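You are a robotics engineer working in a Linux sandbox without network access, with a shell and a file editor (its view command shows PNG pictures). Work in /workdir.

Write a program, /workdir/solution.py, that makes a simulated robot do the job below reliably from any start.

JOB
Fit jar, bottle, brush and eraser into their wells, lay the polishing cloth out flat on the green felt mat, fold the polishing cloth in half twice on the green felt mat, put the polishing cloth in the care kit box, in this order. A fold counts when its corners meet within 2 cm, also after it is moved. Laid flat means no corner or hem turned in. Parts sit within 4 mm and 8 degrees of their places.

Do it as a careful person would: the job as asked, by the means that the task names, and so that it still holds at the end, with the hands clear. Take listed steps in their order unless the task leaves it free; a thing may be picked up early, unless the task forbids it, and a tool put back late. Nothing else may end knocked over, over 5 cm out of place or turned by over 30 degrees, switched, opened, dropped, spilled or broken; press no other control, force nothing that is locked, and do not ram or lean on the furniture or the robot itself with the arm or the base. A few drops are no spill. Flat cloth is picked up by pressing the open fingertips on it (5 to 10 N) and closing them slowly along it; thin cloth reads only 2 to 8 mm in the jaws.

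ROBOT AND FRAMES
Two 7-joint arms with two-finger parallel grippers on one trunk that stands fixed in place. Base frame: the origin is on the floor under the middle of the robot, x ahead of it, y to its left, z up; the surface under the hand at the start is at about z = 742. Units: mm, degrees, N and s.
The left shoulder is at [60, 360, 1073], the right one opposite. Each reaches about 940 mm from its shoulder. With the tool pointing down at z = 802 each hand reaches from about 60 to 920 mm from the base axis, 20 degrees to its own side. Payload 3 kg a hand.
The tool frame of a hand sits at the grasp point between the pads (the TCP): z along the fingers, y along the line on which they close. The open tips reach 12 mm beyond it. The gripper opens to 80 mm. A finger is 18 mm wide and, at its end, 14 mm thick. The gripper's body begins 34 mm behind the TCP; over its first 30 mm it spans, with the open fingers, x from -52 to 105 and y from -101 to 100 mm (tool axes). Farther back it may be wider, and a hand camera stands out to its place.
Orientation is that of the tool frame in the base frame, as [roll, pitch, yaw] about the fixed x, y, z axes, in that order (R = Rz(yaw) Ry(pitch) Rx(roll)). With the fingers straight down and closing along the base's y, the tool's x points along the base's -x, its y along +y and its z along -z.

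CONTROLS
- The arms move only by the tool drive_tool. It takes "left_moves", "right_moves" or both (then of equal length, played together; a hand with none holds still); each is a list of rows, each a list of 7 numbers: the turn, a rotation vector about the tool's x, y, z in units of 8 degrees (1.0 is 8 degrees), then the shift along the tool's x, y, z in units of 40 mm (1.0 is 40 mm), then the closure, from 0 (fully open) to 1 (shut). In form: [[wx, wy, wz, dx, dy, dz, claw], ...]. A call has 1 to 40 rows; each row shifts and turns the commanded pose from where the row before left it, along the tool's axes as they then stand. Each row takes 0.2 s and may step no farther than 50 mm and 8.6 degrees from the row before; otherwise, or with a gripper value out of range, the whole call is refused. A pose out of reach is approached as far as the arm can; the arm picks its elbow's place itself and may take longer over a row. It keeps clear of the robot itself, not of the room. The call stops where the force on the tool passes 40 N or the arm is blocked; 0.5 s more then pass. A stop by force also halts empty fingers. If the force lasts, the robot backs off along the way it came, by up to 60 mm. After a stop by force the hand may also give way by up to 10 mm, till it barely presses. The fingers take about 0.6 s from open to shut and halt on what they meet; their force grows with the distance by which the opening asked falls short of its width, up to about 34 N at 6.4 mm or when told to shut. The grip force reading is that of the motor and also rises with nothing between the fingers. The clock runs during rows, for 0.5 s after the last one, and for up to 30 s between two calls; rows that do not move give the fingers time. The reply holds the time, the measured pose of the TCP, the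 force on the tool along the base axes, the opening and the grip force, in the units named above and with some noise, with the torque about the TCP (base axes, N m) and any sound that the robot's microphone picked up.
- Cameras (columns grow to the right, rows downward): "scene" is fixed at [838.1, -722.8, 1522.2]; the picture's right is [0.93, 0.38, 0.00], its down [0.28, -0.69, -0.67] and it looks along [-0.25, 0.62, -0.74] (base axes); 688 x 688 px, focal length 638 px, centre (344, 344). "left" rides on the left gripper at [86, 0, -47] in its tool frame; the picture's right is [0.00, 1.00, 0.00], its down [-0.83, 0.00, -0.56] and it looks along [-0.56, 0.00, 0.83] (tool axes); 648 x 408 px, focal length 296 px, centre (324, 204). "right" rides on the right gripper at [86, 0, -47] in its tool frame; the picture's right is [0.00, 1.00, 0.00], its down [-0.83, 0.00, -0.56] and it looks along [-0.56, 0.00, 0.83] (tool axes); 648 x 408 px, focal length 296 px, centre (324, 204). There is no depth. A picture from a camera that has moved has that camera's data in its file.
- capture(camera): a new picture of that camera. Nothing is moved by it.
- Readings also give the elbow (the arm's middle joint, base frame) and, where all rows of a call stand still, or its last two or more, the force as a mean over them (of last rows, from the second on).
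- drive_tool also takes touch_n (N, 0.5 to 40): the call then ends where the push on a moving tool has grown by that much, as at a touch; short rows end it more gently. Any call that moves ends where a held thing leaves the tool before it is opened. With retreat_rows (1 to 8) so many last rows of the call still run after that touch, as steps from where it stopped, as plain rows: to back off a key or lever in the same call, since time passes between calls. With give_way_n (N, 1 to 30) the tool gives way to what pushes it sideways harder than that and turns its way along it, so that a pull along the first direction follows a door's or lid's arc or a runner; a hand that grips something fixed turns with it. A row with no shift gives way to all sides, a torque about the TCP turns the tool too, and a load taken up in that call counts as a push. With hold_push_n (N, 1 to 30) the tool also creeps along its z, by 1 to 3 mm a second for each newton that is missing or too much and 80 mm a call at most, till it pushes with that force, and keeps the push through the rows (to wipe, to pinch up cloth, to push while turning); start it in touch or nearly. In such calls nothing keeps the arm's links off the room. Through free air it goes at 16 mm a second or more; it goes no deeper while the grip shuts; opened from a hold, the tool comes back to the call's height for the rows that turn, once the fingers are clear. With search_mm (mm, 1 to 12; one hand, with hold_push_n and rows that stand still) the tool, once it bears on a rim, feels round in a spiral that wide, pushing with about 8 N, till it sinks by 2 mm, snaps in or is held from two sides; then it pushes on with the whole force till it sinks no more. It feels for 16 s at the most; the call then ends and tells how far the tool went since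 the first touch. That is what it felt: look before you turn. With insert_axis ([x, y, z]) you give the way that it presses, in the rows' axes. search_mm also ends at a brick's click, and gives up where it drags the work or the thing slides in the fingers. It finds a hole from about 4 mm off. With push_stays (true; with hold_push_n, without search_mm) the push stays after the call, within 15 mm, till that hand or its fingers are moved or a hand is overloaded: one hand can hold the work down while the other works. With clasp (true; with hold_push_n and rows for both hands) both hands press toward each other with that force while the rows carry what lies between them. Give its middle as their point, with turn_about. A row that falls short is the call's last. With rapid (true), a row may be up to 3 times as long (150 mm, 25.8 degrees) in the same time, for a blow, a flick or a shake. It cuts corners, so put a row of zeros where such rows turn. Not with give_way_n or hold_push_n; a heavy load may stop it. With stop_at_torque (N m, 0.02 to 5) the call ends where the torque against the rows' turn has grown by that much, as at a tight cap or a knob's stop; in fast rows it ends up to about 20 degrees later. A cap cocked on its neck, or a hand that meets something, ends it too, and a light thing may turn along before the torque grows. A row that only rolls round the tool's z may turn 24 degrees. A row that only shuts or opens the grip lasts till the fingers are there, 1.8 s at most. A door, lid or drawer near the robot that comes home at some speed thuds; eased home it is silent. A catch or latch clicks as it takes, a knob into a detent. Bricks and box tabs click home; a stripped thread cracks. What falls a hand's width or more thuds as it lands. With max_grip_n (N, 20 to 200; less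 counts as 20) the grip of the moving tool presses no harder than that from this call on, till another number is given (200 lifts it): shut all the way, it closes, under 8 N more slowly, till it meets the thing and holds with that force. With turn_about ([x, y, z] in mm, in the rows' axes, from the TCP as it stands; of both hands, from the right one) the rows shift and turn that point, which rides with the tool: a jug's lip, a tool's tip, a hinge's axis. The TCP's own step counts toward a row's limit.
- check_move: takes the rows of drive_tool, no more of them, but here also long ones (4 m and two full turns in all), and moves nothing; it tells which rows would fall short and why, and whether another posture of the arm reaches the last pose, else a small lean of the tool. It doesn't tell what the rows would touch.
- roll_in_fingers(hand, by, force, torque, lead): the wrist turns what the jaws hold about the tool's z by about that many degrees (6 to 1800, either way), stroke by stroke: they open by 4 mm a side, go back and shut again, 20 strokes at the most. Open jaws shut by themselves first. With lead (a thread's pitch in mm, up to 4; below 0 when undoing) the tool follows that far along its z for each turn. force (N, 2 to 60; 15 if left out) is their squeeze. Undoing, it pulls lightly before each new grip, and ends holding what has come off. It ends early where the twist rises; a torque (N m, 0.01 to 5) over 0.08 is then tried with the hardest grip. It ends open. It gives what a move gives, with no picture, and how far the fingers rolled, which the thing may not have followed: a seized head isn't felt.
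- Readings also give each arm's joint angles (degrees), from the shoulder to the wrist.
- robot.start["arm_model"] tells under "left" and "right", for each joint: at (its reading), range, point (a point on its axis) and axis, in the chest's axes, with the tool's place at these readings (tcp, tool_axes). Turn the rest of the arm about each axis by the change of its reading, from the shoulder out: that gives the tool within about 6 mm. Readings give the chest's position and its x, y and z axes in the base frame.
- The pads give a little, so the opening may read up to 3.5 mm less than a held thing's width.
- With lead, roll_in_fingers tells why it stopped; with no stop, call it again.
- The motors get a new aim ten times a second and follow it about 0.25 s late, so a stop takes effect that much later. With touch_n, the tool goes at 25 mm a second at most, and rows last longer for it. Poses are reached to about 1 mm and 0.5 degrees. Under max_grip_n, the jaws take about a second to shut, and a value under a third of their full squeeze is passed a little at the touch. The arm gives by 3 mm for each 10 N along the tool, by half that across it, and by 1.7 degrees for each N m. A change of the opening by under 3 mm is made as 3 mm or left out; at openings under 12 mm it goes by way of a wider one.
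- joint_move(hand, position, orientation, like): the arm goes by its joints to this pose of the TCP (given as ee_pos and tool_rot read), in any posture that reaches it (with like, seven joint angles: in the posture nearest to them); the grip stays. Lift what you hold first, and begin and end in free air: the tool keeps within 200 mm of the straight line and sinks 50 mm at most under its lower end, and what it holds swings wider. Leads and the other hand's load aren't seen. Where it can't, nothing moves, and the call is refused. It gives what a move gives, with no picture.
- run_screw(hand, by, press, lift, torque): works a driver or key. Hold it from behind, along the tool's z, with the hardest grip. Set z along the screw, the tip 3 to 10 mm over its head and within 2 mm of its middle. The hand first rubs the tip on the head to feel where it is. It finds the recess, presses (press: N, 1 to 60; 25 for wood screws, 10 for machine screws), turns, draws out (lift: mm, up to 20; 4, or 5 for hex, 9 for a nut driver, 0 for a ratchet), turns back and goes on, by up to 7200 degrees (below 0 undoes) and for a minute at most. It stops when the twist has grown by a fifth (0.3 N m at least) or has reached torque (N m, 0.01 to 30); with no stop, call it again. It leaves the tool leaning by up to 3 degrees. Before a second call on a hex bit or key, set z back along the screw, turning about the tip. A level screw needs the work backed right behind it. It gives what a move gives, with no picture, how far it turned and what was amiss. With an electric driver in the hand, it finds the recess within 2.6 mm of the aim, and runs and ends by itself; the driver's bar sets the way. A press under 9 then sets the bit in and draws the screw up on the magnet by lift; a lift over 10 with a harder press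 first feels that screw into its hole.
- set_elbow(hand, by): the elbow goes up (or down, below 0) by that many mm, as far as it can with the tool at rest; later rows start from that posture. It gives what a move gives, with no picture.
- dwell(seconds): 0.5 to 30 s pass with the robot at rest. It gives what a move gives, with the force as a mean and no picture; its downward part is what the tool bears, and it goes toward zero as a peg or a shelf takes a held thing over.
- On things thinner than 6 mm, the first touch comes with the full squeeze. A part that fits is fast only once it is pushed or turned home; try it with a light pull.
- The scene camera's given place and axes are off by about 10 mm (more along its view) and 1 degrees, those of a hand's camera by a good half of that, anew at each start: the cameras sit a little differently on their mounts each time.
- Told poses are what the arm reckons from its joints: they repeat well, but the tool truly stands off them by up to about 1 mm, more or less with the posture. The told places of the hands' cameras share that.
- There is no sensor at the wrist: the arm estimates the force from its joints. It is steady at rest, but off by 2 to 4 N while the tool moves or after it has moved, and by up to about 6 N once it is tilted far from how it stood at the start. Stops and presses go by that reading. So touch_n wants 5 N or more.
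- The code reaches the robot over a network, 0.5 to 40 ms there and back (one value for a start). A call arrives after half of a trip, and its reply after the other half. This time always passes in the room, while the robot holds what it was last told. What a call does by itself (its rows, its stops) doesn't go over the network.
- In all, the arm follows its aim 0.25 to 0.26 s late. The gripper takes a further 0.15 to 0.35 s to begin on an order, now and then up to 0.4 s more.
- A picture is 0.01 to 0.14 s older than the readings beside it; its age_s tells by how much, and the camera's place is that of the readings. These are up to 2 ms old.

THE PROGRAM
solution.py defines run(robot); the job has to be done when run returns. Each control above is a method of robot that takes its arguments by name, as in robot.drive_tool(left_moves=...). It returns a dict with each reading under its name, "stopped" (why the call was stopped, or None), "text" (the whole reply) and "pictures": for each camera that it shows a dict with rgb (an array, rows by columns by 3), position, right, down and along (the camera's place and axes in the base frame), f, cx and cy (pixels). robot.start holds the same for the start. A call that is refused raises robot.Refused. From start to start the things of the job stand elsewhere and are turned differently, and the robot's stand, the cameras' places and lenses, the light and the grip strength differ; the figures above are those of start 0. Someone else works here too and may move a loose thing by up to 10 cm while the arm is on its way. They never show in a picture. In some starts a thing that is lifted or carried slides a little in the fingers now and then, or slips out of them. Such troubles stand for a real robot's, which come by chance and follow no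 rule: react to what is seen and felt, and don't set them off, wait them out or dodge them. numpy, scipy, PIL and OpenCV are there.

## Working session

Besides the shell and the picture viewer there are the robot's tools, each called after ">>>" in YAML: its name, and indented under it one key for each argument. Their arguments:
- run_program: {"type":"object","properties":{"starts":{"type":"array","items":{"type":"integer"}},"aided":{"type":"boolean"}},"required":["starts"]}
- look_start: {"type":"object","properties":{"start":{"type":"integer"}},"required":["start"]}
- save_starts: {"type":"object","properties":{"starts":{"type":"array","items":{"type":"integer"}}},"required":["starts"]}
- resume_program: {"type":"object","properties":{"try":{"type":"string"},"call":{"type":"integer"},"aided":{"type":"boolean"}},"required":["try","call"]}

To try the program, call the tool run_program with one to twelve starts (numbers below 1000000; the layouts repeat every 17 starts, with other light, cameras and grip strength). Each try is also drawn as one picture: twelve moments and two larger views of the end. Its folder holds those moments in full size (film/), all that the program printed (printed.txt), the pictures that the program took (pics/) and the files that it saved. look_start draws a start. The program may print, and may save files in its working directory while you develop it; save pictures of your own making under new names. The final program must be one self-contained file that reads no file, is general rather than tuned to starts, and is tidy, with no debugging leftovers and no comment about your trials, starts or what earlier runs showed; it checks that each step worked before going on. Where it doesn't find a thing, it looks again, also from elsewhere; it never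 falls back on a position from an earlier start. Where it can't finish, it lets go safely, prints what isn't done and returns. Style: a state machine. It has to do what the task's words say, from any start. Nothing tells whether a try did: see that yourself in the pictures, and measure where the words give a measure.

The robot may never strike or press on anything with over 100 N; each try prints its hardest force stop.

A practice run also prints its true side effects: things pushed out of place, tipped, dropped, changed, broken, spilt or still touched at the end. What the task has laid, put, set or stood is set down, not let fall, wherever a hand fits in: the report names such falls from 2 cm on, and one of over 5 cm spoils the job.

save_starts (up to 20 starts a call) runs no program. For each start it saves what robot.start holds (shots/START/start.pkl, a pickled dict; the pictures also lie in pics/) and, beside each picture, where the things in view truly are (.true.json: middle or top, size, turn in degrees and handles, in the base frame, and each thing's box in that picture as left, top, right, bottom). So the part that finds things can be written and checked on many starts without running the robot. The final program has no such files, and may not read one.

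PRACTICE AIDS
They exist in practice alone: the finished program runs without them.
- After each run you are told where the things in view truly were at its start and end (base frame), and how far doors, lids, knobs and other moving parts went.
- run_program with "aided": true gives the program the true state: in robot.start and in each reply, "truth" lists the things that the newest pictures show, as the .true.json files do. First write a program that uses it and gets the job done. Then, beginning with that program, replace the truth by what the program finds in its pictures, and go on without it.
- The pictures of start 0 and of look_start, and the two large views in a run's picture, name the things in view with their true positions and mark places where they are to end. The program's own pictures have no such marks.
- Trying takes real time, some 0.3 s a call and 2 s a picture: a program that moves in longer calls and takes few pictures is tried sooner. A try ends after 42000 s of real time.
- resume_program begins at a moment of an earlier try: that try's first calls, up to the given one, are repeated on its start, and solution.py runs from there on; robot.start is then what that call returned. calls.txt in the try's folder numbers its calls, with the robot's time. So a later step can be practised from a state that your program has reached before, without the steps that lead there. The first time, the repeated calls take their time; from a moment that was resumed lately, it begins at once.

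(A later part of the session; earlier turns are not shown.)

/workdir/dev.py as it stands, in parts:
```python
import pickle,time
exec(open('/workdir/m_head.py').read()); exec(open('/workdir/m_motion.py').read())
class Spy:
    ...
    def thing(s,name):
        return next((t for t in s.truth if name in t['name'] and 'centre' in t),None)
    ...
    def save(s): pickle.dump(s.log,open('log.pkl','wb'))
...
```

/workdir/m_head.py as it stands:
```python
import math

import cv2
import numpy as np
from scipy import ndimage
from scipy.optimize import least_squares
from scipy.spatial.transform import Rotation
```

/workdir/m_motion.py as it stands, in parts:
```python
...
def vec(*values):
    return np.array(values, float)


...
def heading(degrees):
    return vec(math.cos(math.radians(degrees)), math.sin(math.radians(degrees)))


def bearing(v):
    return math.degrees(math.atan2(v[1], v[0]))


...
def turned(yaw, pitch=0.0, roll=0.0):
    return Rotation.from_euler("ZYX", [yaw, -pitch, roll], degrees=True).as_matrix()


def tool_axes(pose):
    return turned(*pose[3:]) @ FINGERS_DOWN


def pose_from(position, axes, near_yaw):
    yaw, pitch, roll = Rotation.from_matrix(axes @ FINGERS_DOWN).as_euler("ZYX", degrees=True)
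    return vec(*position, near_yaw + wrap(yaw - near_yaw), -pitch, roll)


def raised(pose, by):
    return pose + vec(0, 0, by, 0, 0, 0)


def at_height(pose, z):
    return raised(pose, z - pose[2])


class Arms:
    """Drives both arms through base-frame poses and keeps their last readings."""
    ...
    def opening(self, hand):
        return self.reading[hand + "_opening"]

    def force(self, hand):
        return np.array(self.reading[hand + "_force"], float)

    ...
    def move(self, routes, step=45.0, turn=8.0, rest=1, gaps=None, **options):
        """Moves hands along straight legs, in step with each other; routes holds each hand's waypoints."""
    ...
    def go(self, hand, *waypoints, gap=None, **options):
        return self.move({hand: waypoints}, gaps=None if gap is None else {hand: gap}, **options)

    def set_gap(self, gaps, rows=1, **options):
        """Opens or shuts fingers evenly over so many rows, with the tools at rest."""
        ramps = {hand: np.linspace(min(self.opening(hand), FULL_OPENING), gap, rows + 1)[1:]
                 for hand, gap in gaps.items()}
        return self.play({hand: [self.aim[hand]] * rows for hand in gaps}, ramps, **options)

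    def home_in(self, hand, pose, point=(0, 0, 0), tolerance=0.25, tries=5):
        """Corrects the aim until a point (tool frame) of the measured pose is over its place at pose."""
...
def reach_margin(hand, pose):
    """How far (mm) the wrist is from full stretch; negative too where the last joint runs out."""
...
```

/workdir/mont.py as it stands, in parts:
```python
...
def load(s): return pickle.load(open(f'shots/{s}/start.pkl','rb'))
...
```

View /workdir/v/a.jpg

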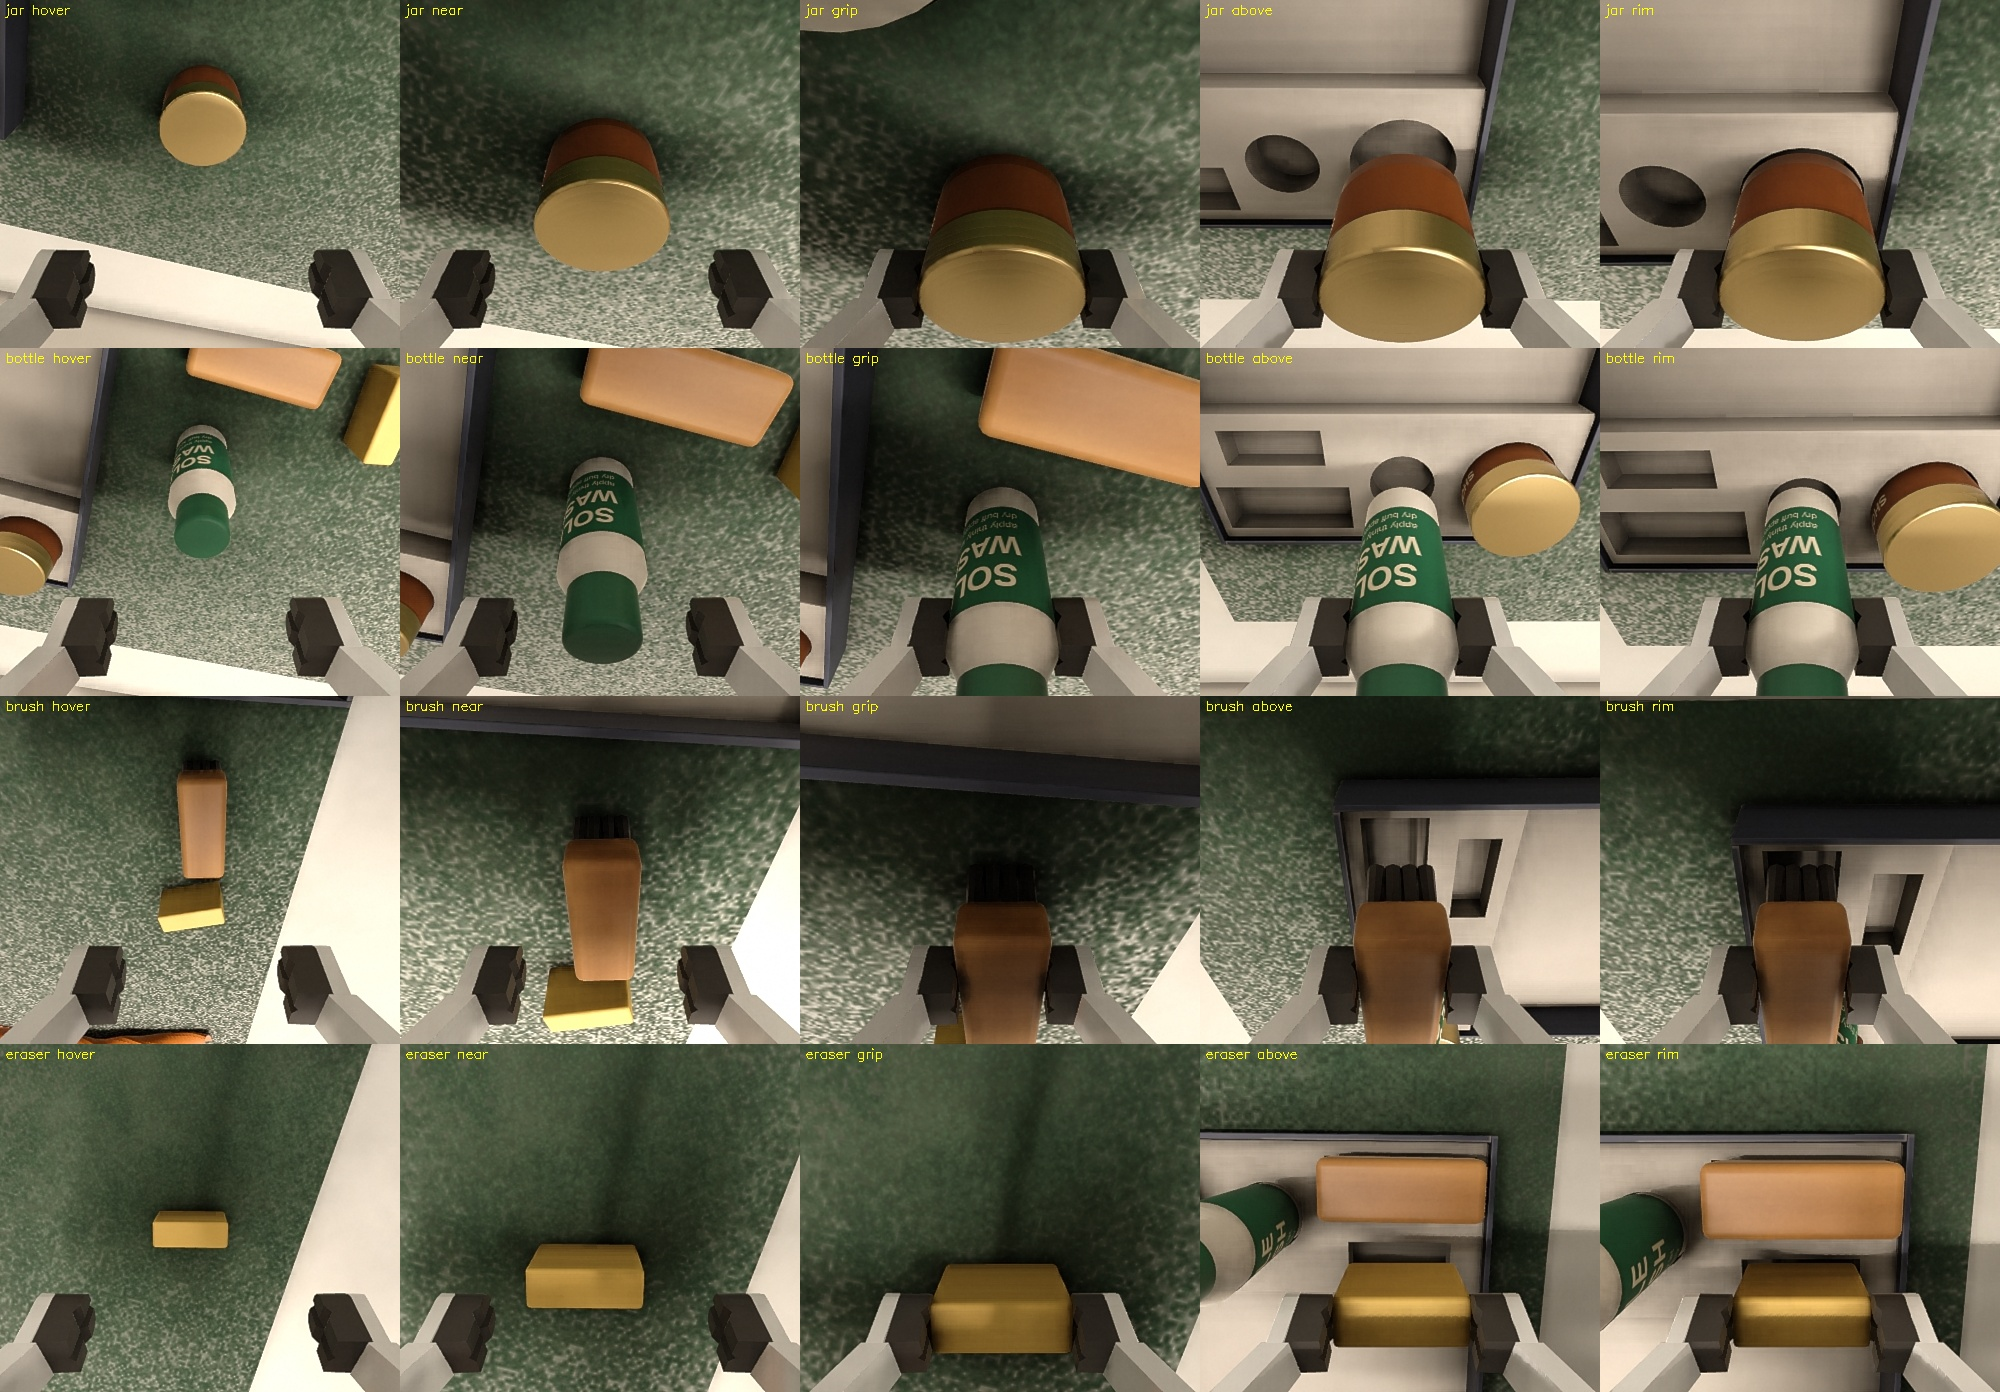

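```bash
cd /workdir; cat > m_things.py <<'EOF'
# ---------------------------------------------------------------------------
# The things of the job
# ---------------------------------------------------------------------------

MAT_Z = 742.0
MAT_SIZE = (420.0, 900.0)
BOX_SIZE = (286.0, 206.0)
BOX_TOP = 768.0
INSERT_TOP = 764.0
WELL_FLOOR = 750.0
TRAY_CENTRE = (-39.0, 0.0)
TRAY_SIZE = (200.0, 198.0)
WELL_PLAY = 1.2


class Frame:
    """Place and orientation of a rigid thing."""

    def __init__(self, origin, axes):
        self.origin, self.axes = np.array(origin, float), axes

    @staticmethod
    def upright(x, y, z, yaw):
        return Frame((x, y, z), turned(yaw))

    @staticmethod
    def of_tool(pose):
        return Frame(pose[:3], tool_axes(pose))

    def __call__(self, points):
        return np.asarray(points, float) @ self.axes.T + self.origin

    def __matmul__(self, other):
        return Frame(self(other.origin), self.axes @ other.axes)

    def inverse(self):
        return Frame(-self.origin @ self.axes, self.axes.T)

    def nudged(self, change):
        """Shifted along (mm) and turned about (degrees) its own axes."""
        return self @ Frame(change[:3], Rotation.from_rotvec(change[3:6], degrees=True).as_matrix())

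    def as_pose(self, near_yaw):
        return pose_from(self.origin, self.axes, near_yaw)

    @property
    def yaw(self):
        return bearing(self.axes[:, 0])

    @property
    def tilt(self):
        return math.degrees(math.acos(min(1.0, self.axes[2, 2])))


@dataclass(frozen=True)
class Part:
    """A part's own frame has its origin in the middle of its foot, x along its length."""
    name: str
    size: tuple
    round: bool
    well: tuple
    grip_height: float
    grip_turn: float
    grip_shifts: tuple
    pitches: tuple

    @property
    def span(self):
        return self.size[0] if self.grip_turn else self.size[1]

    def seat(self, box):
        return box @ Frame.upright(*self.well, WELL_FLOOR - MAT_Z, 90)


JAR = Part("jar", (50, 50, 43), True, (102, 66), 35, 0, (0,), (0, 10, 20, -15, -30))
BOTTLE = Part("bottle", (34, 34, 92), True, (102, 8), 62, 0, (0,), (0, 10, 20))
BRUSH = Part("brush", (72, 28, 36), False, (118, -58), 33, 0, (-12, -18), (0, 10, 20))
ERASER = Part("eraser", (50, 18, 32), False, (80, -58), 30, 90, (0,), (-25, -35))
PARTS = (JAR, BOTTLE, BRUSH, ERASER)
EOF
cat > m_plan.py <<'EOF'
# ---------------------------------------------------------------------------
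# Room for the hand
# ---------------------------------------------------------------------------


def lattice(xs, ys, zs):
    return np.stack(np.meshgrid(xs, ys, zs), -1).reshape(-1, 3).astype(float)


HAND_BODY = np.vstack([lattice((-32, 0, 32), np.linspace(-101, 101, 15), (-34, -60, -100)),
                       lattice((-52,), np.linspace(-30, 30, 5), (-34, -60, -100)),
                       lattice((55, 80, 105), np.linspace(-40, 40, 5), (-34, -60))])


def finger_points(gap):
    half = np.vstack([lattice((-9, 0, 9), (gap / 2, gap / 2 + 14), (TIP_LENGTH, 0)),
                      lattice((-11, 11), (gap / 2 + 20,), (-14,)), lattice((-13, 13), (gap / 2 + 32,), (-30,))])
    return np.vstack([half, half * (1, -1, 1)])


@dataclass
class Obstacle:
    """An upright prism with a rounded rectangle for its footprint."""
    place: Frame
    half: tuple
    radius: float
    top: float

    @staticmethod
    def of_part(part, place):
        length, width, height = part.size
        if place.tilt > 30:
            centre = place((0, 0, height / 2))
            return Obstacle(Frame.upright(*centre, 0), (0, 0), math.hypot(length, height) / 2, centre[2] + width)
        half, radius = ((0, 0), width / 2) if part.round else ((length / 2, width / 2), 0)
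        return Obstacle(place, half, radius, place.origin[2] + height)

    def beside(self, points):
        local = np.abs(self.place.inverse()(points)[..., :2]) - self.half
        return np.linalg.norm(np.maximum(local, 0), axis=-1) - self.radius

    def distance(self, points):
        return np.maximum(self.beside(points), points[..., 2] - self.top)


def clearance(points, obstacles):
    return min(obstacle.distance(points).min() for obstacle in obstacles)


def hand_clearance(pose, gap, obstacles):
    points = Frame.of_tool(pose)(np.vstack([HAND_BODY, finger_points(gap)]))
    return min(clearance(points, obstacles), points[:, 2].min() - MAT_Z)


def open_gap(part):
    return min(FULL_OPENING, part.span + 22)


def grips(part, place):
    """Ways to hold a standing part: each the part's place and the tool's frame on it."""
    turns = range(0, 360, 15) if part.round else (0, 180)
    for turn in turns:
        side = place @ Frame.upright(0, 0, 0, turn)
        for shift in part.grip_shifts:
            for pitch in part.pitches:
                yield side, Frame.of_tool(vec(shift, 0, part.grip_height, part.grip_turn, pitch, 0))


def reachable_pose(hand, tool):
    """The tool frame as a pose whose yaw lies in the middle of the hand's range."""
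    return tool.as_pose(bearing(tool.origin - SHOULDERS[hand]) + sum(YAW_RANGE[hand]) / 2)


def ease(hand, pose, gap, obstacles, room):
    """How comfortable a pose is; below zero where it can't be taken."""
    return min(reach_margin(hand, pose) / 30, (hand_clearance(pose, gap, obstacles) - room) / (2 * room), 1.0)


def best_release(hand, part, grip, goal, obstacles, from_yaw):
    """The easiest pose that stands a part, held by grip, on goal."""
    choices = []
    for turn in range(0, 360, 15 if part.round else 180):
        pose = reachable_pose(hand, goal @ Frame.upright(0, 0, 0, turn) @ grip)
        comfort = ease(hand, pose, part.span + 6, obstacles, 1.5)
        choices.append((comfort - abs(pose[3] - from_yaw) / 2000, pose))
    return max(choices, key=lambda choice: choice[0])


def best_transfer(hand, part, place, goal, obstacles):
    """The grasp pose and the grip that make both taking and setting down easiest, or None."""
    choices = []
    for side, grip in grips(part, place):
        grasp = reachable_pose(hand, side @ grip)
        taking = ease(hand, grasp, open_gap(part), obstacles, 4.0)
        if taking > 0:
            outward = bearing(grasp[:2] - SHOULDERS[hand][:2])
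            choices.append((taking - abs(grasp[4]) / 200 - abs(grasp[3] - outward) / 2000, grasp, side, grip))
    best = None
    for taking, grasp, side, grip in sorted(choices, key=lambda choice: -choice[0])[:24]:
        setting, _ = best_release(hand, part, grip, goal, obstacles, grasp[3])
        if setting > -0.1 and (best is None or taking + setting > best[0]):
            best = (taking + setting, grasp, side, grip)
    return best and best[1:]
EOF
sed -i 's/^import math/import math\nfrom dataclasses import dataclass/' m_head.py
cat > t_plan.py <<'EOF'
import json,time
for f in('head','motion','things','plan'): exec(open(f'/workdir/m_{f}.py').read())
np.set_printoptions(precision=0,suppress=True)
for s in range(17):
    T={t['name'].split()[-1]:t for c in('scene','right','left') for t in json.load(open(f'shots/{s}/pics/000_{c}.true.json'))['things'] if 'centre' in t}
    box=Frame.upright(*T['box']['centre'][:2],MAT_Z,0)
    P={p:Frame.upright(*T[p.name]['centre'][:2],MAT_Z,T[p.name]['yaw']) for p in PARTS}
    out=[]; t=time.time()
    for p in PARTS:
        ob=[Obstacle(box,(143,103),0,BOX_TOP)]+[Obstacle.of_part(q,P[q]) for q in PARTS if q!=p]
        b=best_transfer('right',p,P[p],p.seat(box),ob)
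        if b:
            e,W=best_release('right',p,b[2],p.seat(box),ob,b[0][3])
            out.append('%s y%.0f p%.0f r%.0f c%.0f > y%.0f r%.0f c%.1f'%(p.name[:3],*b[0][3:5],reach_margin('right',b[0]),hand_clearance(b[0],open_gap(p),ob),W[3],reach_margin('right',W),hand_clearance(W,p.span+6,ob)))
        else: out.append(p.name+' RELAY')
        P[p]=p.seat(box)
    print(s,' | '.join(out),'%.1f'%(time.time()-t))
EOF
python3 t_plan.py
```

```text
0 jar RELAY | bot y16 p-0 r102 c24 > y15 r88 c7.0 | bru y16 p-0 r33 c21 > y90 r75 c3.0 | eraser RELAY 0.2
1 jar RELAY | bot y41 p-0 r53 c50 > y45 r88 c7.8 | bru y138 p-0 r53 c20 > y90 r75 c3.0 | eraser RELAY 0.2
2 jar y26 p-0 r137 c23 > y30 r89 c5.0 | bot y34 p10 r46 c49 > y30 r123 c7.2 | bru y92 p-0 r252 c21 > y90 r71 c3.0 | eraser RELAY 0.4
3 jar y220 p-30 r25 c12 > y195 r24 c2.1 | bot y32 p-0 r175 c50 > y30 r88 c7.0 | bru y69 p-0 r34 c21 > y90 r75 c3.0 | eraser RELAY 0.3
4 jar y38 p-0 r130 c23 > y45 r89 c5.0 | bot y32 p20 r54 c28 > y30 r146 c7.7 | bru y113 p-0 r73 c21 > y90 r71 c3.0 | eraser RELAY 0.4
5 jar y40 p-0 r96 c23 > y45 r75 c5.0 | bot y20 p10 r33 c49 > y15 r120 c6.0 | bru y88 p-0 r258 c21 > y90 r75 c3.0 | eraser RELAY 0.4
6 jar y40 p-0 r94 c23 > y45 r89 c5.0 | bot y27 p-0 r173 c50 > y30 r95 c7.0 | bru y103 p-0 r40 c21 > y90 r71 c3.0 | eraser RELAY 0.4
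7 jar y43 p-0 r147 c23 > y45 r89 c5.0 | bot y20 p-0 r137 c50 > y15 r95 c7.0 | bru y101 p-0 r222 c21 > y90 r71 c3.0 | eraser RELAY 0.4
8 jar y59 p-0 r42 c18 > y60 r26 c5.0 | bot y34 p-0 r30 c50 > y30 r38 c7.0 | bru y120 p-0 r133 c21 > y90 r26 c3.0 | eraser RELAY 0.4
9 jar y39 p-0 r194 c23 > y45 r92 c5.0 | bot y17 p-0 r183 c50 > y15 r93 c7.0 | bru y68 p-0 r287 c21 > y90 r64 c3.0 | eraser RELAY 0.4
10 jar y-20 p-0 r63 c17 > y-15 r84 c5.0 | bot y12 p-0 r166 c24 > y15 r93 c7.0 | bru y94 p-0 r223 c21 > y90 r75 c3.0 | eraser RELAY 0.4
11 jar y12 p-0 r32 c13 > y15 r75 c5.0 | bot y34 p-0 r94 c20 > y30 r88 c7.0 | bru y146 p-0 r49 c21 > y90 r75 c3.0 | eraser RELAY 0.4
12 jar y33 p-0 r70 c23 > y30 r89 c5.0 | bot y24 p-0 r221 c24 > y30 r95 c7.0 | bru y-20 p-0 r123 c21 > y90 r71 c3.0 | eraser RELAY 0.4
13 jar y35 p10 r44 c22 > y30 r64 c3.6 | bot y19 p10 r47 c30 > y15 r75 c6.0 | bru y1 p-0 r99 c21 > y90 r25 c3.0 | eraser RELAY 0.4
14 jar y29 p-0 r68 c22 > y30 r92 c5.0 | bot y32 p-0 r153 c50 > y30 r93 c7.0 | bru y117 p-0 r208 c21 > y90 r64 c3.0 | eraser RELAY 0.4
15 jar y24 p-0 r69 c23 > y30 r75 c5.0 | bot y39 p-0 r114 c38 > y45 r88 c7.8 | bru y-5 p-0 r131 c21 > y90 r75 c3.0 | eraser RELAY 0.4
16 jar y21 p-0 r210 c13 > y15 r89 c5.0 | bot y29 p-0 r186 c50 > y30 r95 c7.0 | bru y97 p-0 r20 c21 > y90 r70 c3.0 | eraser RELAY 0.4
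```

```bash
cd /workdir; sed -i 's/(0, 10, 20, -15, -30))/(0, 10, 20))/; s/(80, -58), 30, 90/(80, -58), 35, 90/' m_things.py; python3 t_plan.py | cut -d'|' -f1,4
```

```text
0 jar RELAY | eraser RELAY 0.2
1 jar RELAY | eraser RELAY 0.2
2 jar y26 p-0 r137 c23 > y30 r89 c5.0 | eraser RELAY 0.4
3 jar y40 p20 r6 c7 > y45 r123 c2.6 | eraser RELAY 0.2
4 jar y38 p-0 r130 c23 > y45 r89 c5.0 | eraser RELAY 0.4
5 jar y40 p-0 r96 c23 > y45 r75 c5.0 | eraser RELAY 0.4
6 jar y40 p-0 r94 c23 > y45 r89 c5.0 | eraser RELAY 0.4
7 jar y43 p-0 r147 c23 > y45 r89 c5.0 | eraser RELAY 0.4
8 jar y59 p-0 r42 c18 > y60 r26 c5.0 | eraser RELAY 0.4
9 jar y39 p-0 r194 c23 > y45 r92 c5.0 | eraser RELAY 0.4
10 jar y-20 p-0 r63 c17 > y-15 r84 c5.0 | eraser RELAY 0.3
11 jar y12 p-0 r32 c13 > y15 r75 c5.0 | eraser RELAY 0.4
12 jar y33 p-0 r70 c23 > y30 r89 c5.0 | eraser RELAY 0.4
13 jar y35 p10 r44 c22 > y30 r64 c3.6 | eraser RELAY 0.4
14 jar y29 p-0 r68 c22 > y30 r92 c5.0 | eraser RELAY 0.4
15 jar y24 p-0 r69 c23 > y30 r75 c5.0 | eraser RELAY 0.4
16 jar y21 p-0 r210 c13 > y15 r89 c5.0 | eraser RELAY 0.4
```

```bash
cd /workdir; cat > /tmp/t.py <<'EOF'
for f in('head','motion','things','plan'): exec(open(f'/workdir/m_{f}.py').read())
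np.set_printoptions(precision=1,suppress=True)
for bx,by in((655,-320),(705,-270),(655,-420)):
  box=Frame.upright(bx,by,MAT_Z,0); p=ERASER
  ob=[Obstacle(box,(143,103),0,BOX_TOP)]+[Obstacle.of_part(q,q.seat(box)) for q in PARTS if q!=p]
  for pitch in(-20,-25,-30,-35,-40,25,35):
    grip=Frame.of_tool(vec(0,0,35,90 if pitch<0 else -90,pitch,0)); W=reachable_pose('right',p.seat(box)@grip)
    pts=Frame.of_tool(W)(np.vstack([HAND_BODY,finger_points(56)]))
    print(W,round(reach_margin('right',W)),[round(o.distance(pts).min(),1) for o in ob], np.vstack([HAND_BODY,finger_points(56)])[ob[2].distance(pts).argmin()])
EOF
python3 /tmp/t.py
```

```text
[ 735. -378.  785.  180.  -20.    0.] 27 [np.float64(2.6), np.float64(23.9), np.float64(-9.9), np.float64(11.4)] [ 32.  -72.1 -34. ]
[ 735. -378.  785.  180.  -25.    0.] 26 [np.float64(2.3), np.float64(22.8), np.float64(-7.4), np.float64(10.8)] [ 32.  -72.1 -34. ]
[ 735. -378.  785.  180.  -30.    0.] 26 [np.float64(2.1), np.float64(21.4), np.float64(-4.1), np.float64(10.2)] [ 32.  -72.1 -34. ]
[ 735. -378.  785.  180.  -35.    0.] 26 [np.float64(2.0), np.float64(22.4), np.float64(-0.5), np.float64(9.7)] [ 32.  -72.1 -34. ]
[ 735. -378.  785.  180.  -40.    0.] 26 [np.float64(2.0), np.float64(24.5), np.float64(3.3), np.float64(9.4)] [ 32.  -72.1 -34. ]
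[ 735. -378.  785.   -0.   25.   -0.] 180 [np.float64(2.3), np.float64(22.8), np.float64(-7.4), np.float64(10.8)] [-32.   72.1 -34. ]
[ 735. -378.  785.   -0.   35.   -0.] 193 [np.float64(0.0), np.float64(22.4), np.float64(-0.5), np.float64(9.7)] [-32.   72.1 -34. ]
[ 785. -328.  785.  180.  -20.    0.] 36 [np.float64(2.6), np.float64(23.9), np.float64(-9.9), np.float64(11.4)] [ 32.  -72.1 -34. ]
[ 785. -328.  785.  180.  -25.    0.] 36 [np.float64(2.3), np.float64(22.8), np.float64(-7.4), np.float64(10.8)] [ 32.  -72.1 -34. ]
[ 785. -328.  785.  180.  -30.    0.] 36 [np.float64(2.1), np.float64(21.4), np.float64(-4.1), np.float64(10.2)] [ 32.  -72.1 -34. ]
[ 785. -328.  785.  180.  -35.    0.] 36 [np.float64(2.0), np.float64(22.4), np.float64(-0.5), np.float64(9.7)] [ 32.  -72.1 -34. ]
[ 785. -328.  785.  180.  -40.    0.] 36 [np.float64(2.0), np.float64(24.5), np.float64(3.3), np.float64(9.4)] [ 32.  -72.1 -34. ]
[ 785. -328.  785.    0.   25.   -0.] 131 [np.float64(2.3), np.float64(22.8), np.float64(-7.4), np.float64(10.8)] [-32.   72.1 -34. ]
[ 785. -328.  785.    0.   35.   -0.] 145 [np.float64(0.0), np.float64(22.4), np.float64(-0.5), np.float64(9.7)] [-32.   72.1 -34. ]
[ 735. -478.  785.  180.  -20.    0.] 8 [np.float64(2.6), np.float64(23.9), np.float64(-9.9), np.float64(11.4)] [ 32.  -72.1 -34. ]
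[ 735. -478.  785.  180.  -25.    0.] 7 [np.float64(2.3), np.float64(22.8), np.float64(-7.4), np.float64(10.8)] [ 32.  -72.1 -34. ]
[ 735. -478.  785.  180.  -30.    0.] 7 [np.float64(2.1), np.float64(21.4), np.float64(-4.1), np.float64(10.2)] [ 32.  -72.1 -34. ]
[ 735. -478.  785.  180.  -35.    0.] 6 [np.float64(2.0), np.float64(22.4), np.float64(-0.5), np.float64(9.7)] [ 32.  -72.1 -34. ]
[ 735. -478.  785.  180.  -40.    0.] 5 [np.float64(2.0), np.float64(24.5), np.float64(3.3), np.float64(9.4)] [ 32.  -72.1 -34. ]
[ 735. -478.  785.    0.   25.   -0.] 169 [np.float64(2.3), np.float64(22.8), np.float64(-7.4), np.float64(10.8)] [-32.   72.1 -34. ]
[ 735. -478.  785.    0.   35.   -0.] 183 [np.float64(0.0), np.float64(22.4), np.float64(-0.5), np.float64(9.7)] [-32.   72.1 -34. ]
```

```bash
cd /workdir; python3 - <<'EOF'
s=open('m_plan.py').read()
s=s.replace('''lattice((-32, 0, 32), np.linspace(-101, 101, 15), (-34, -60, -100)),''','''lattice((-22, 0, 22), np.linspace(-101, 101, 21), (-34, -50, -70, -100)),''')
open('m_plan.py','w').write(s)
s=open('m_things.py').read()
s=s.replace("(-25, -35))","(25, -30))")
open('m_things.py','w').write(s)
EOF
python3 t_plan.py | cut -d'|' -f1,4; python3 - <<'EOF'
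import pickle,cv2,numpy as np
L=pickle.load(open('/workdir/runs/049_start10/log.pkl','rb'))
a=[l[2]['pictures']['scene']['rgb'] for l in L if l[1]=='scene']
b=pickle.load(open('/workdir/shots/0/start.pkl','rb'))['pictures']['scene']['rgb']
c=pickle.load(open('/workdir/shots/4/start.pkl','rb'))['pictures']['scene']['rgb']
cv2.imwrite('/workdir/v/a.jpg',cv2.resize(np.hstack([a[-1][100:400,250:550],b[20:320,150:450],c[20:320,150:450]])[:,:,::-1],None,fx=2,fy=2,interpolation=cv2.INTER_CUBIC))
EOF
```

```text
0 jar RELAY | era y197 p-30 r83 c20 > y180 r36 c2.1 0.2
1 jar RELAY | era y203 p-30 r47 c20 > y180 r36 c2.1 0.2
2 jar y26 p-0 r137 c23 > y30 r89 c5.0 | era y44 p-30 r59 c13 > y180 r16 c2.1 0.4
3 jar y40 p20 r6 c7 > y45 r123 c2.6 | era y224 p-30 r15 c20 > y180 r36 c2.1 0.3
4 jar y38 p-0 r130 c23 > y45 r89 c5.0 | era y135 p-30 r179 c20 > y180 r16 c2.1 0.4
5 jar y40 p-0 r96 c23 > y45 r75 c5.0 | eraser RELAY 0.4
6 jar y40 p-0 r94 c23 > y45 r89 c5.0 | era y47 p-30 r141 c20 > y180 r16 c2.1 0.4
7 jar y43 p-0 r147 c23 > y45 r89 c5.0 | eraser RELAY 0.4
8 jar y59 p-0 r42 c23 > y60 r26 c5.0 | era y166 p-30 r55 c20 > y180 r36 c2.1 0.4
9 jar y39 p-0 r194 c23 > y45 r92 c5.0 | eraser RELAY 0.4
10 jar y-20 p-0 r63 c22 > y-15 r84 c5.0 | era y105 p-30 r144 c20 > y180 r26 c2.1 0.4
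11 jar y12 p-0 r32 c13 > y15 r75 c5.0 | era y106 p-30 r39 c20 > y180 r36 c2.1 0.4
12 jar y33 p-0 r70 c23 > y30 r89 c5.0 | era y95 p-30 r177 c20 > y180 r16 c2.1 0.4
13 jar y35 p10 r44 c22 > y30 r64 c3.6 | era y218 p-30 r29 c20 > y180 r27 c2.1 0.4
14 jar y29 p-0 r68 c22 > y30 r92 c5.0 | era y194 p-30 r36 c20 > y180 r7 c2.1 0.4
15 jar y24 p-0 r69 c23 > y30 r75 c5.0 | eraser RELAY 0.4
16 jar y21 p-0 r210 c16 > y15 r89 c5.0 | eraser RELAY 0.4
```

View /workdir/v/a.jpg

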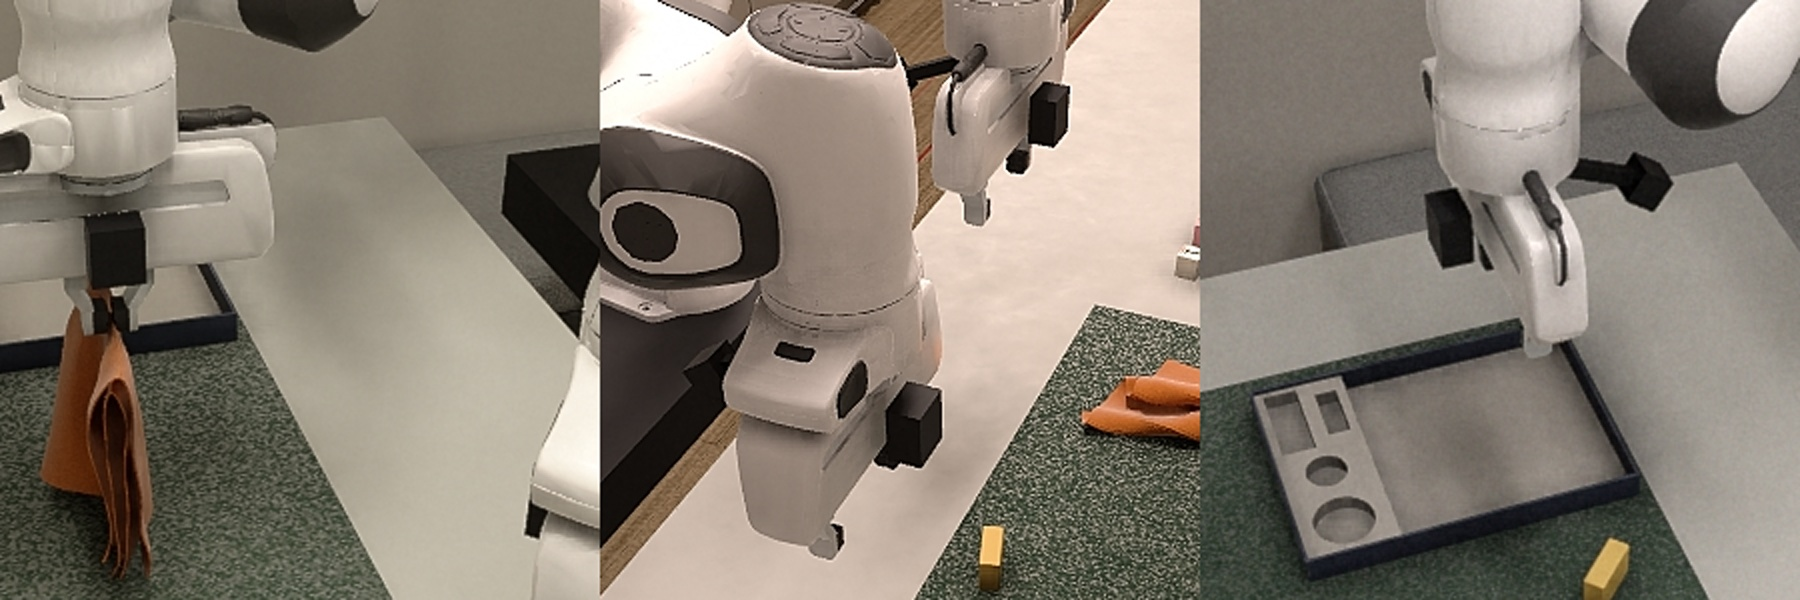

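```bash
cd /workdir; python3 - <<'EOF'
s=open('m_plan.py').read()
s=s.replace("lattice((-52,), np.linspace(-30, 30, 5), (-34, -60, -100))","lattice((-52, -37), np.linspace(-20, 20, 5), (-34, -60, -80))")
s=s.replace("lattice((55, 80, 105), np.linspace(-40, 40, 5), (-34, -60))])","lattice((70, 88, 105), np.linspace(-22, 22, 5), (-34, -60))])")
s=s.replace('''def clearance(points''','''def box_obstacles(box):
    length, width = BOX_SIZE
    walls = [((side * length / 2, 0), (0, width / 2)) for side in (-1, 1)]
    walls += [((0, side * width / 2), (length / 2, 0)) for side in (-1, 1)]
    return [Obstacle(box @ Frame.upright(*middle, 0, 0), half, 3, BOX_TOP) for middle, half in walls] + [
        Obstacle(box @ Frame.upright(101, 0, 0, 0), (40, width / 2), 0, INSERT_TOP),
        Obstacle(box, (length / 2, width / 2), 0, TRAY_FLOOR)]


def clearance(points''')
open('m_plan.py','w').write(s)
s=open('m_things.py').read()
s=s.replace("(25, -30))","(28, -30))").replace("TRAY_CENTRE","TRAY_FLOOR = 746.0\nTRAY_CENTRE")
open('m_things.py','w').write(s)
s=open('t_plan.py').read()
s=s.replace("[Obstacle(box,(143,103),0,BOX_TOP)]","box_obstacles(box)")
open('t_plan.py','w').write(s)
EOF
python3 t_plan.py | cut -d'|' -f1,4
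```

```text
0 jar RELAY | era y17 p28 r158 c16 > y-0 r184 c2.1 0.4
1 jar RELAY | era y23 p28 r191 c16 > y-0 r184 c2.1 0.3
2 jar y26 p-0 r137 c23 > y30 r89 c5.0 | era y44 p-30 r59 c12 > y180 r16 c2.1 0.6
3 jar y40 p20 r6 c7 > y45 r123 c5.7 | era y44 p28 r145 c16 > y-0 r184 c2.1 0.4
4 jar y38 p-0 r130 c23 > y45 r89 c5.0 | era y-45 p28 r62 c16 > y-0 r181 c2.1 0.6
5 jar y40 p-0 r96 c23 > y45 r75 c5.0 | era y97 p28 r45 c16 > y-0 r184 c2.1 0.6
6 jar y40 p-0 r94 c23 > y45 r89 c5.0 | era y47 p-30 r141 c20 > y180 r16 c2.1 0.6
7 jar y43 p-0 r147 c23 > y45 r89 c5.0 | era y54 p28 r73 c16 > y-0 r181 c2.1 0.6
8 jar y59 p10 r70 c22 > y60 r47 c5.0 | era y-14 p28 r52 c16 > y-0 r136 c2.1 0.6
9 jar y39 p-0 r194 c23 > y45 r92 c5.0 | era y57 p28 r99 c16 > y-0 r174 c2.1 0.6
10 jar y-5 p-0 r63 c19 > y-0 r84 c5.0 | era y105 p28 r192 c16 > y-0 r185 c2.1 0.6
11 jar y12 p-0 r32 c13 > y15 r75 c5.0 | era y106 p-30 r39 c20 > y180 r36 c2.1 0.6
12 jar y33 p-0 r70 c23 > y30 r89 c5.0 | era y95 p28 r232 c16 > y-0 r181 c2.1 0.6
13 jar y35 p10 r44 c22 > y45 r60 c5.2 | era y38 p28 r134 c16 > y-0 r136 c2.1 0.6
14 jar y29 p-0 r68 c23 > y30 r92 c5.0 | era y14 p28 r105 c16 > y-0 r174 c2.1 0.6
15 jar y24 p-0 r69 c23 > y30 r75 c5.0 | era y93 p28 r54 c16 > y-0 r184 c2.1 0.6
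16 jar y21 p-0 r210 c16 > y15 r89 c5.0 | era y45 p28 r143 c16 > y-0 r181 c2.1 0.6
```

```bash
cd /workdir; cat >> m_plan.py <<'EOF'


def look_pose(hand, target, height, yaw, pitches=(-20, -10, 0, 10, 20)):
    """A pose at that height from which the hand's camera sees target above the fingers."""
    for pitch in pitches:
        axes = tool_axes(vec(0, 0, 0, yaw, pitch, 0))
        lens, ray = axes @ (86, 0, -47), axes @ (-0.44, 0, 0.9)
        position = vec(*target, MAT_Z) - ray * (MAT_Z - height - lens[2]) / ray[2] - lens
        pose = vec(*position, yaw, pitch, 0)
        if reach_margin(hand, pose) > 8:
            break
    return pose
EOF
sed -i "s#^exec(open('/workdir/m_head.py').read()); exec(open('/workdir/m_motion.py').read())#for _f in('head','motion','things','plan'): exec(open(f'/workdir/m_{_f}.py').read())#" dev.py
cat > solution.py <<'EOF'
exec(open('/workdir/dev.py').read())
np.set_printoptions(precision=1,suppress=True)
def run(robot):
    r=Spy(robot); a=Arms(r); t0=time.time()
    try:
        K={}
        def snap(c,tag):
            r.snap(c,tag)
            for t in r.truth: K[t['name'].split()[-1]+('' if 'centre' in t else 'T')]=t
        for t in r.truth: K[t['name'].split()[-1]+('' if 'centre' in t else 'T')]=t
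        M=np.array(K['matT']['top'][:2]); B=np.array(K['box']['centre'][:2])
        a.move({'left':[look_pose('left',M+(-20,200),1030,0)],'right':[look_pose('right',M+(-20,-220),1030,0)]}); snap('left','survey'); snap('right','survey')
        for (ty,z,yaw),(dx,z2,yaw2) in[((300,960,-90),(70,900,0)),((300,960,50),(100,880,90))]:
            a.move({'left':[look_pose('left',M+(-40,ty),z,yaw)],'right':[look_pose('right',B+(dx,0),z2,yaw2)]}); snap('left','cal'); snap('right','cal')
        a.move({'left':[vec(420,400,1000,0,0,0)],'right':[look_pose('right',B+(90,0),900,160)]}); snap('right','cal'); snap('scene','cal')
        a.go('right',look_pose('right',M+(-50,-50),1000,20)); snap('right','parts')
        box=Frame.upright(*B,MAT_Z,0)
        place=lambda p:Frame.upright(*K[p.name]['centre'][:2],K[p.name]['foot_top_z'][0] if K[p.name]['foot_top_z'][0]>747 else MAT_Z,K[p.name]['yaw'])
        for p in PARTS:
          for attempt in range(4):
            n=p.name
            ob=box_obstacles(box)+[Obstacle.of_part(q,place(q)) for q in PARTS if q!=p]
            h='right'; goal=p.seat(box); b=best_transfer(h,p,place(p),goal,ob); relay=not b
            if relay:
                h='left'
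                spots=[vec(x,y,MAT_Z) for x in range(580,700,30) for y in range(int(B[1])+190,120,30)]
                spots.sort(key=lambda s:-clearance(s[None],ob[:5]+ob[6:]))
                goal=Frame.upright(*spots[0],0); b=best_transfer(h,p,place(p),goal,ob)
                a.go('right',at_height(a.aim['right'],950),vec(450,-380,1000,0,0,0))
            P,side,grip=b; was=place(p).origin
            a.go(h,at_height(a.aim[h],max(a.aim[h][2],890)),at_height(P,890),gap=open_gap(p)); snap(h,n+' hover')
            if np.linalg.norm(place(p).origin-was)>3: print(n,'MOVED',was,place(p).origin); continue
            a.go(h,raised(P,30),step=30,rest=1); snap(h,n+' near')
            if np.linalg.norm(place(p).origin-was)>3: print(n,'MOVED late',was,place(p).origin); continue
            a.go(h,P,step=15); a.home_in(h,P)
            a.set_gap({h:0},max_grip_n=30); snap(h,n+' grip'); o=a.opening(h)
            e,W=best_release(h,p,grip,goal,ob,P[3]); zc=842+8+p.grip_height
            def rel(): 
                t=K[n]; return Frame.of_tool(a.pose(h)).inverse()(t['centre']),t['tilt']
            r0=rel()
            s=a.go(h,at_height(P,zc),at_height(W,zc),raised(W,45),step=30); snap(h,n+' above')
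            print(n,h,'open',o,a.opening(h),s,'rel',r0,rel())
            if a.opening(h)<p.span-8: print('LOST',K[n]); snap('scene','lost'); return
            a.go(h,raised(W,18),step=15); m=a.home_in(h,raised(W,18),tool_axes(W).T@vec(0,0,-p.grip_height)); snap(h,n+' rim')
            s=a.go(h,a.aim[h]+vec(0,0,-21,0,0,0),step=3,rest=0,touch_n=6)
            print('   miss %.2f left %.1f'%(m,a.pose(h)[2]-W[2]),a.force(h),rel())
            if a.pose(h)[2]-W[2]>3:
                for k in range(16):
                    d=heading(k*135)*(.9 if k<8 else 1.8)
                    Q=raised(W,16.5)+vec(*d,0,0,0,0); a.go(h,Q); a.home_in(h,Q,tries=2); a.go(h,a.aim[h]+vec(0,0,-19,0,0,0),step=3,rest=0,touch_n=6)
                    if a.pose(h)[2]-W[2]<3: break
                print('   searched',k,a.pose(h)-W)
            a.set_gap({h:a.opening(h)+6}); a.go(h,at_height(a.aim[h],880),step=30); snap(h,n+' done'); print('   ',K[n]['centre'],K[n]['tilt'],K['box']['centre'])
            if not relay: break
            a.go(h,vec(420,400,1000,0,0,0))
        a.go('right',look_pose('right',B+(60,0),950,0),gap=80); snap('right','end')
        a.move({'right':[vec(450,-380,1000,0,0,0)],'left':[look_pose('left',K['cloth']['centre'][:2],1000,0)]},gaps={'left':80}); snap('left','bundle')
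        a.go('left',look_pose('left',K['cloth']['centre'][:2],950,-90)); snap('left','bundle2')
        print('real',time.time()-t0)
    finally: r.save()
EOF
```

```text
(no output)
```

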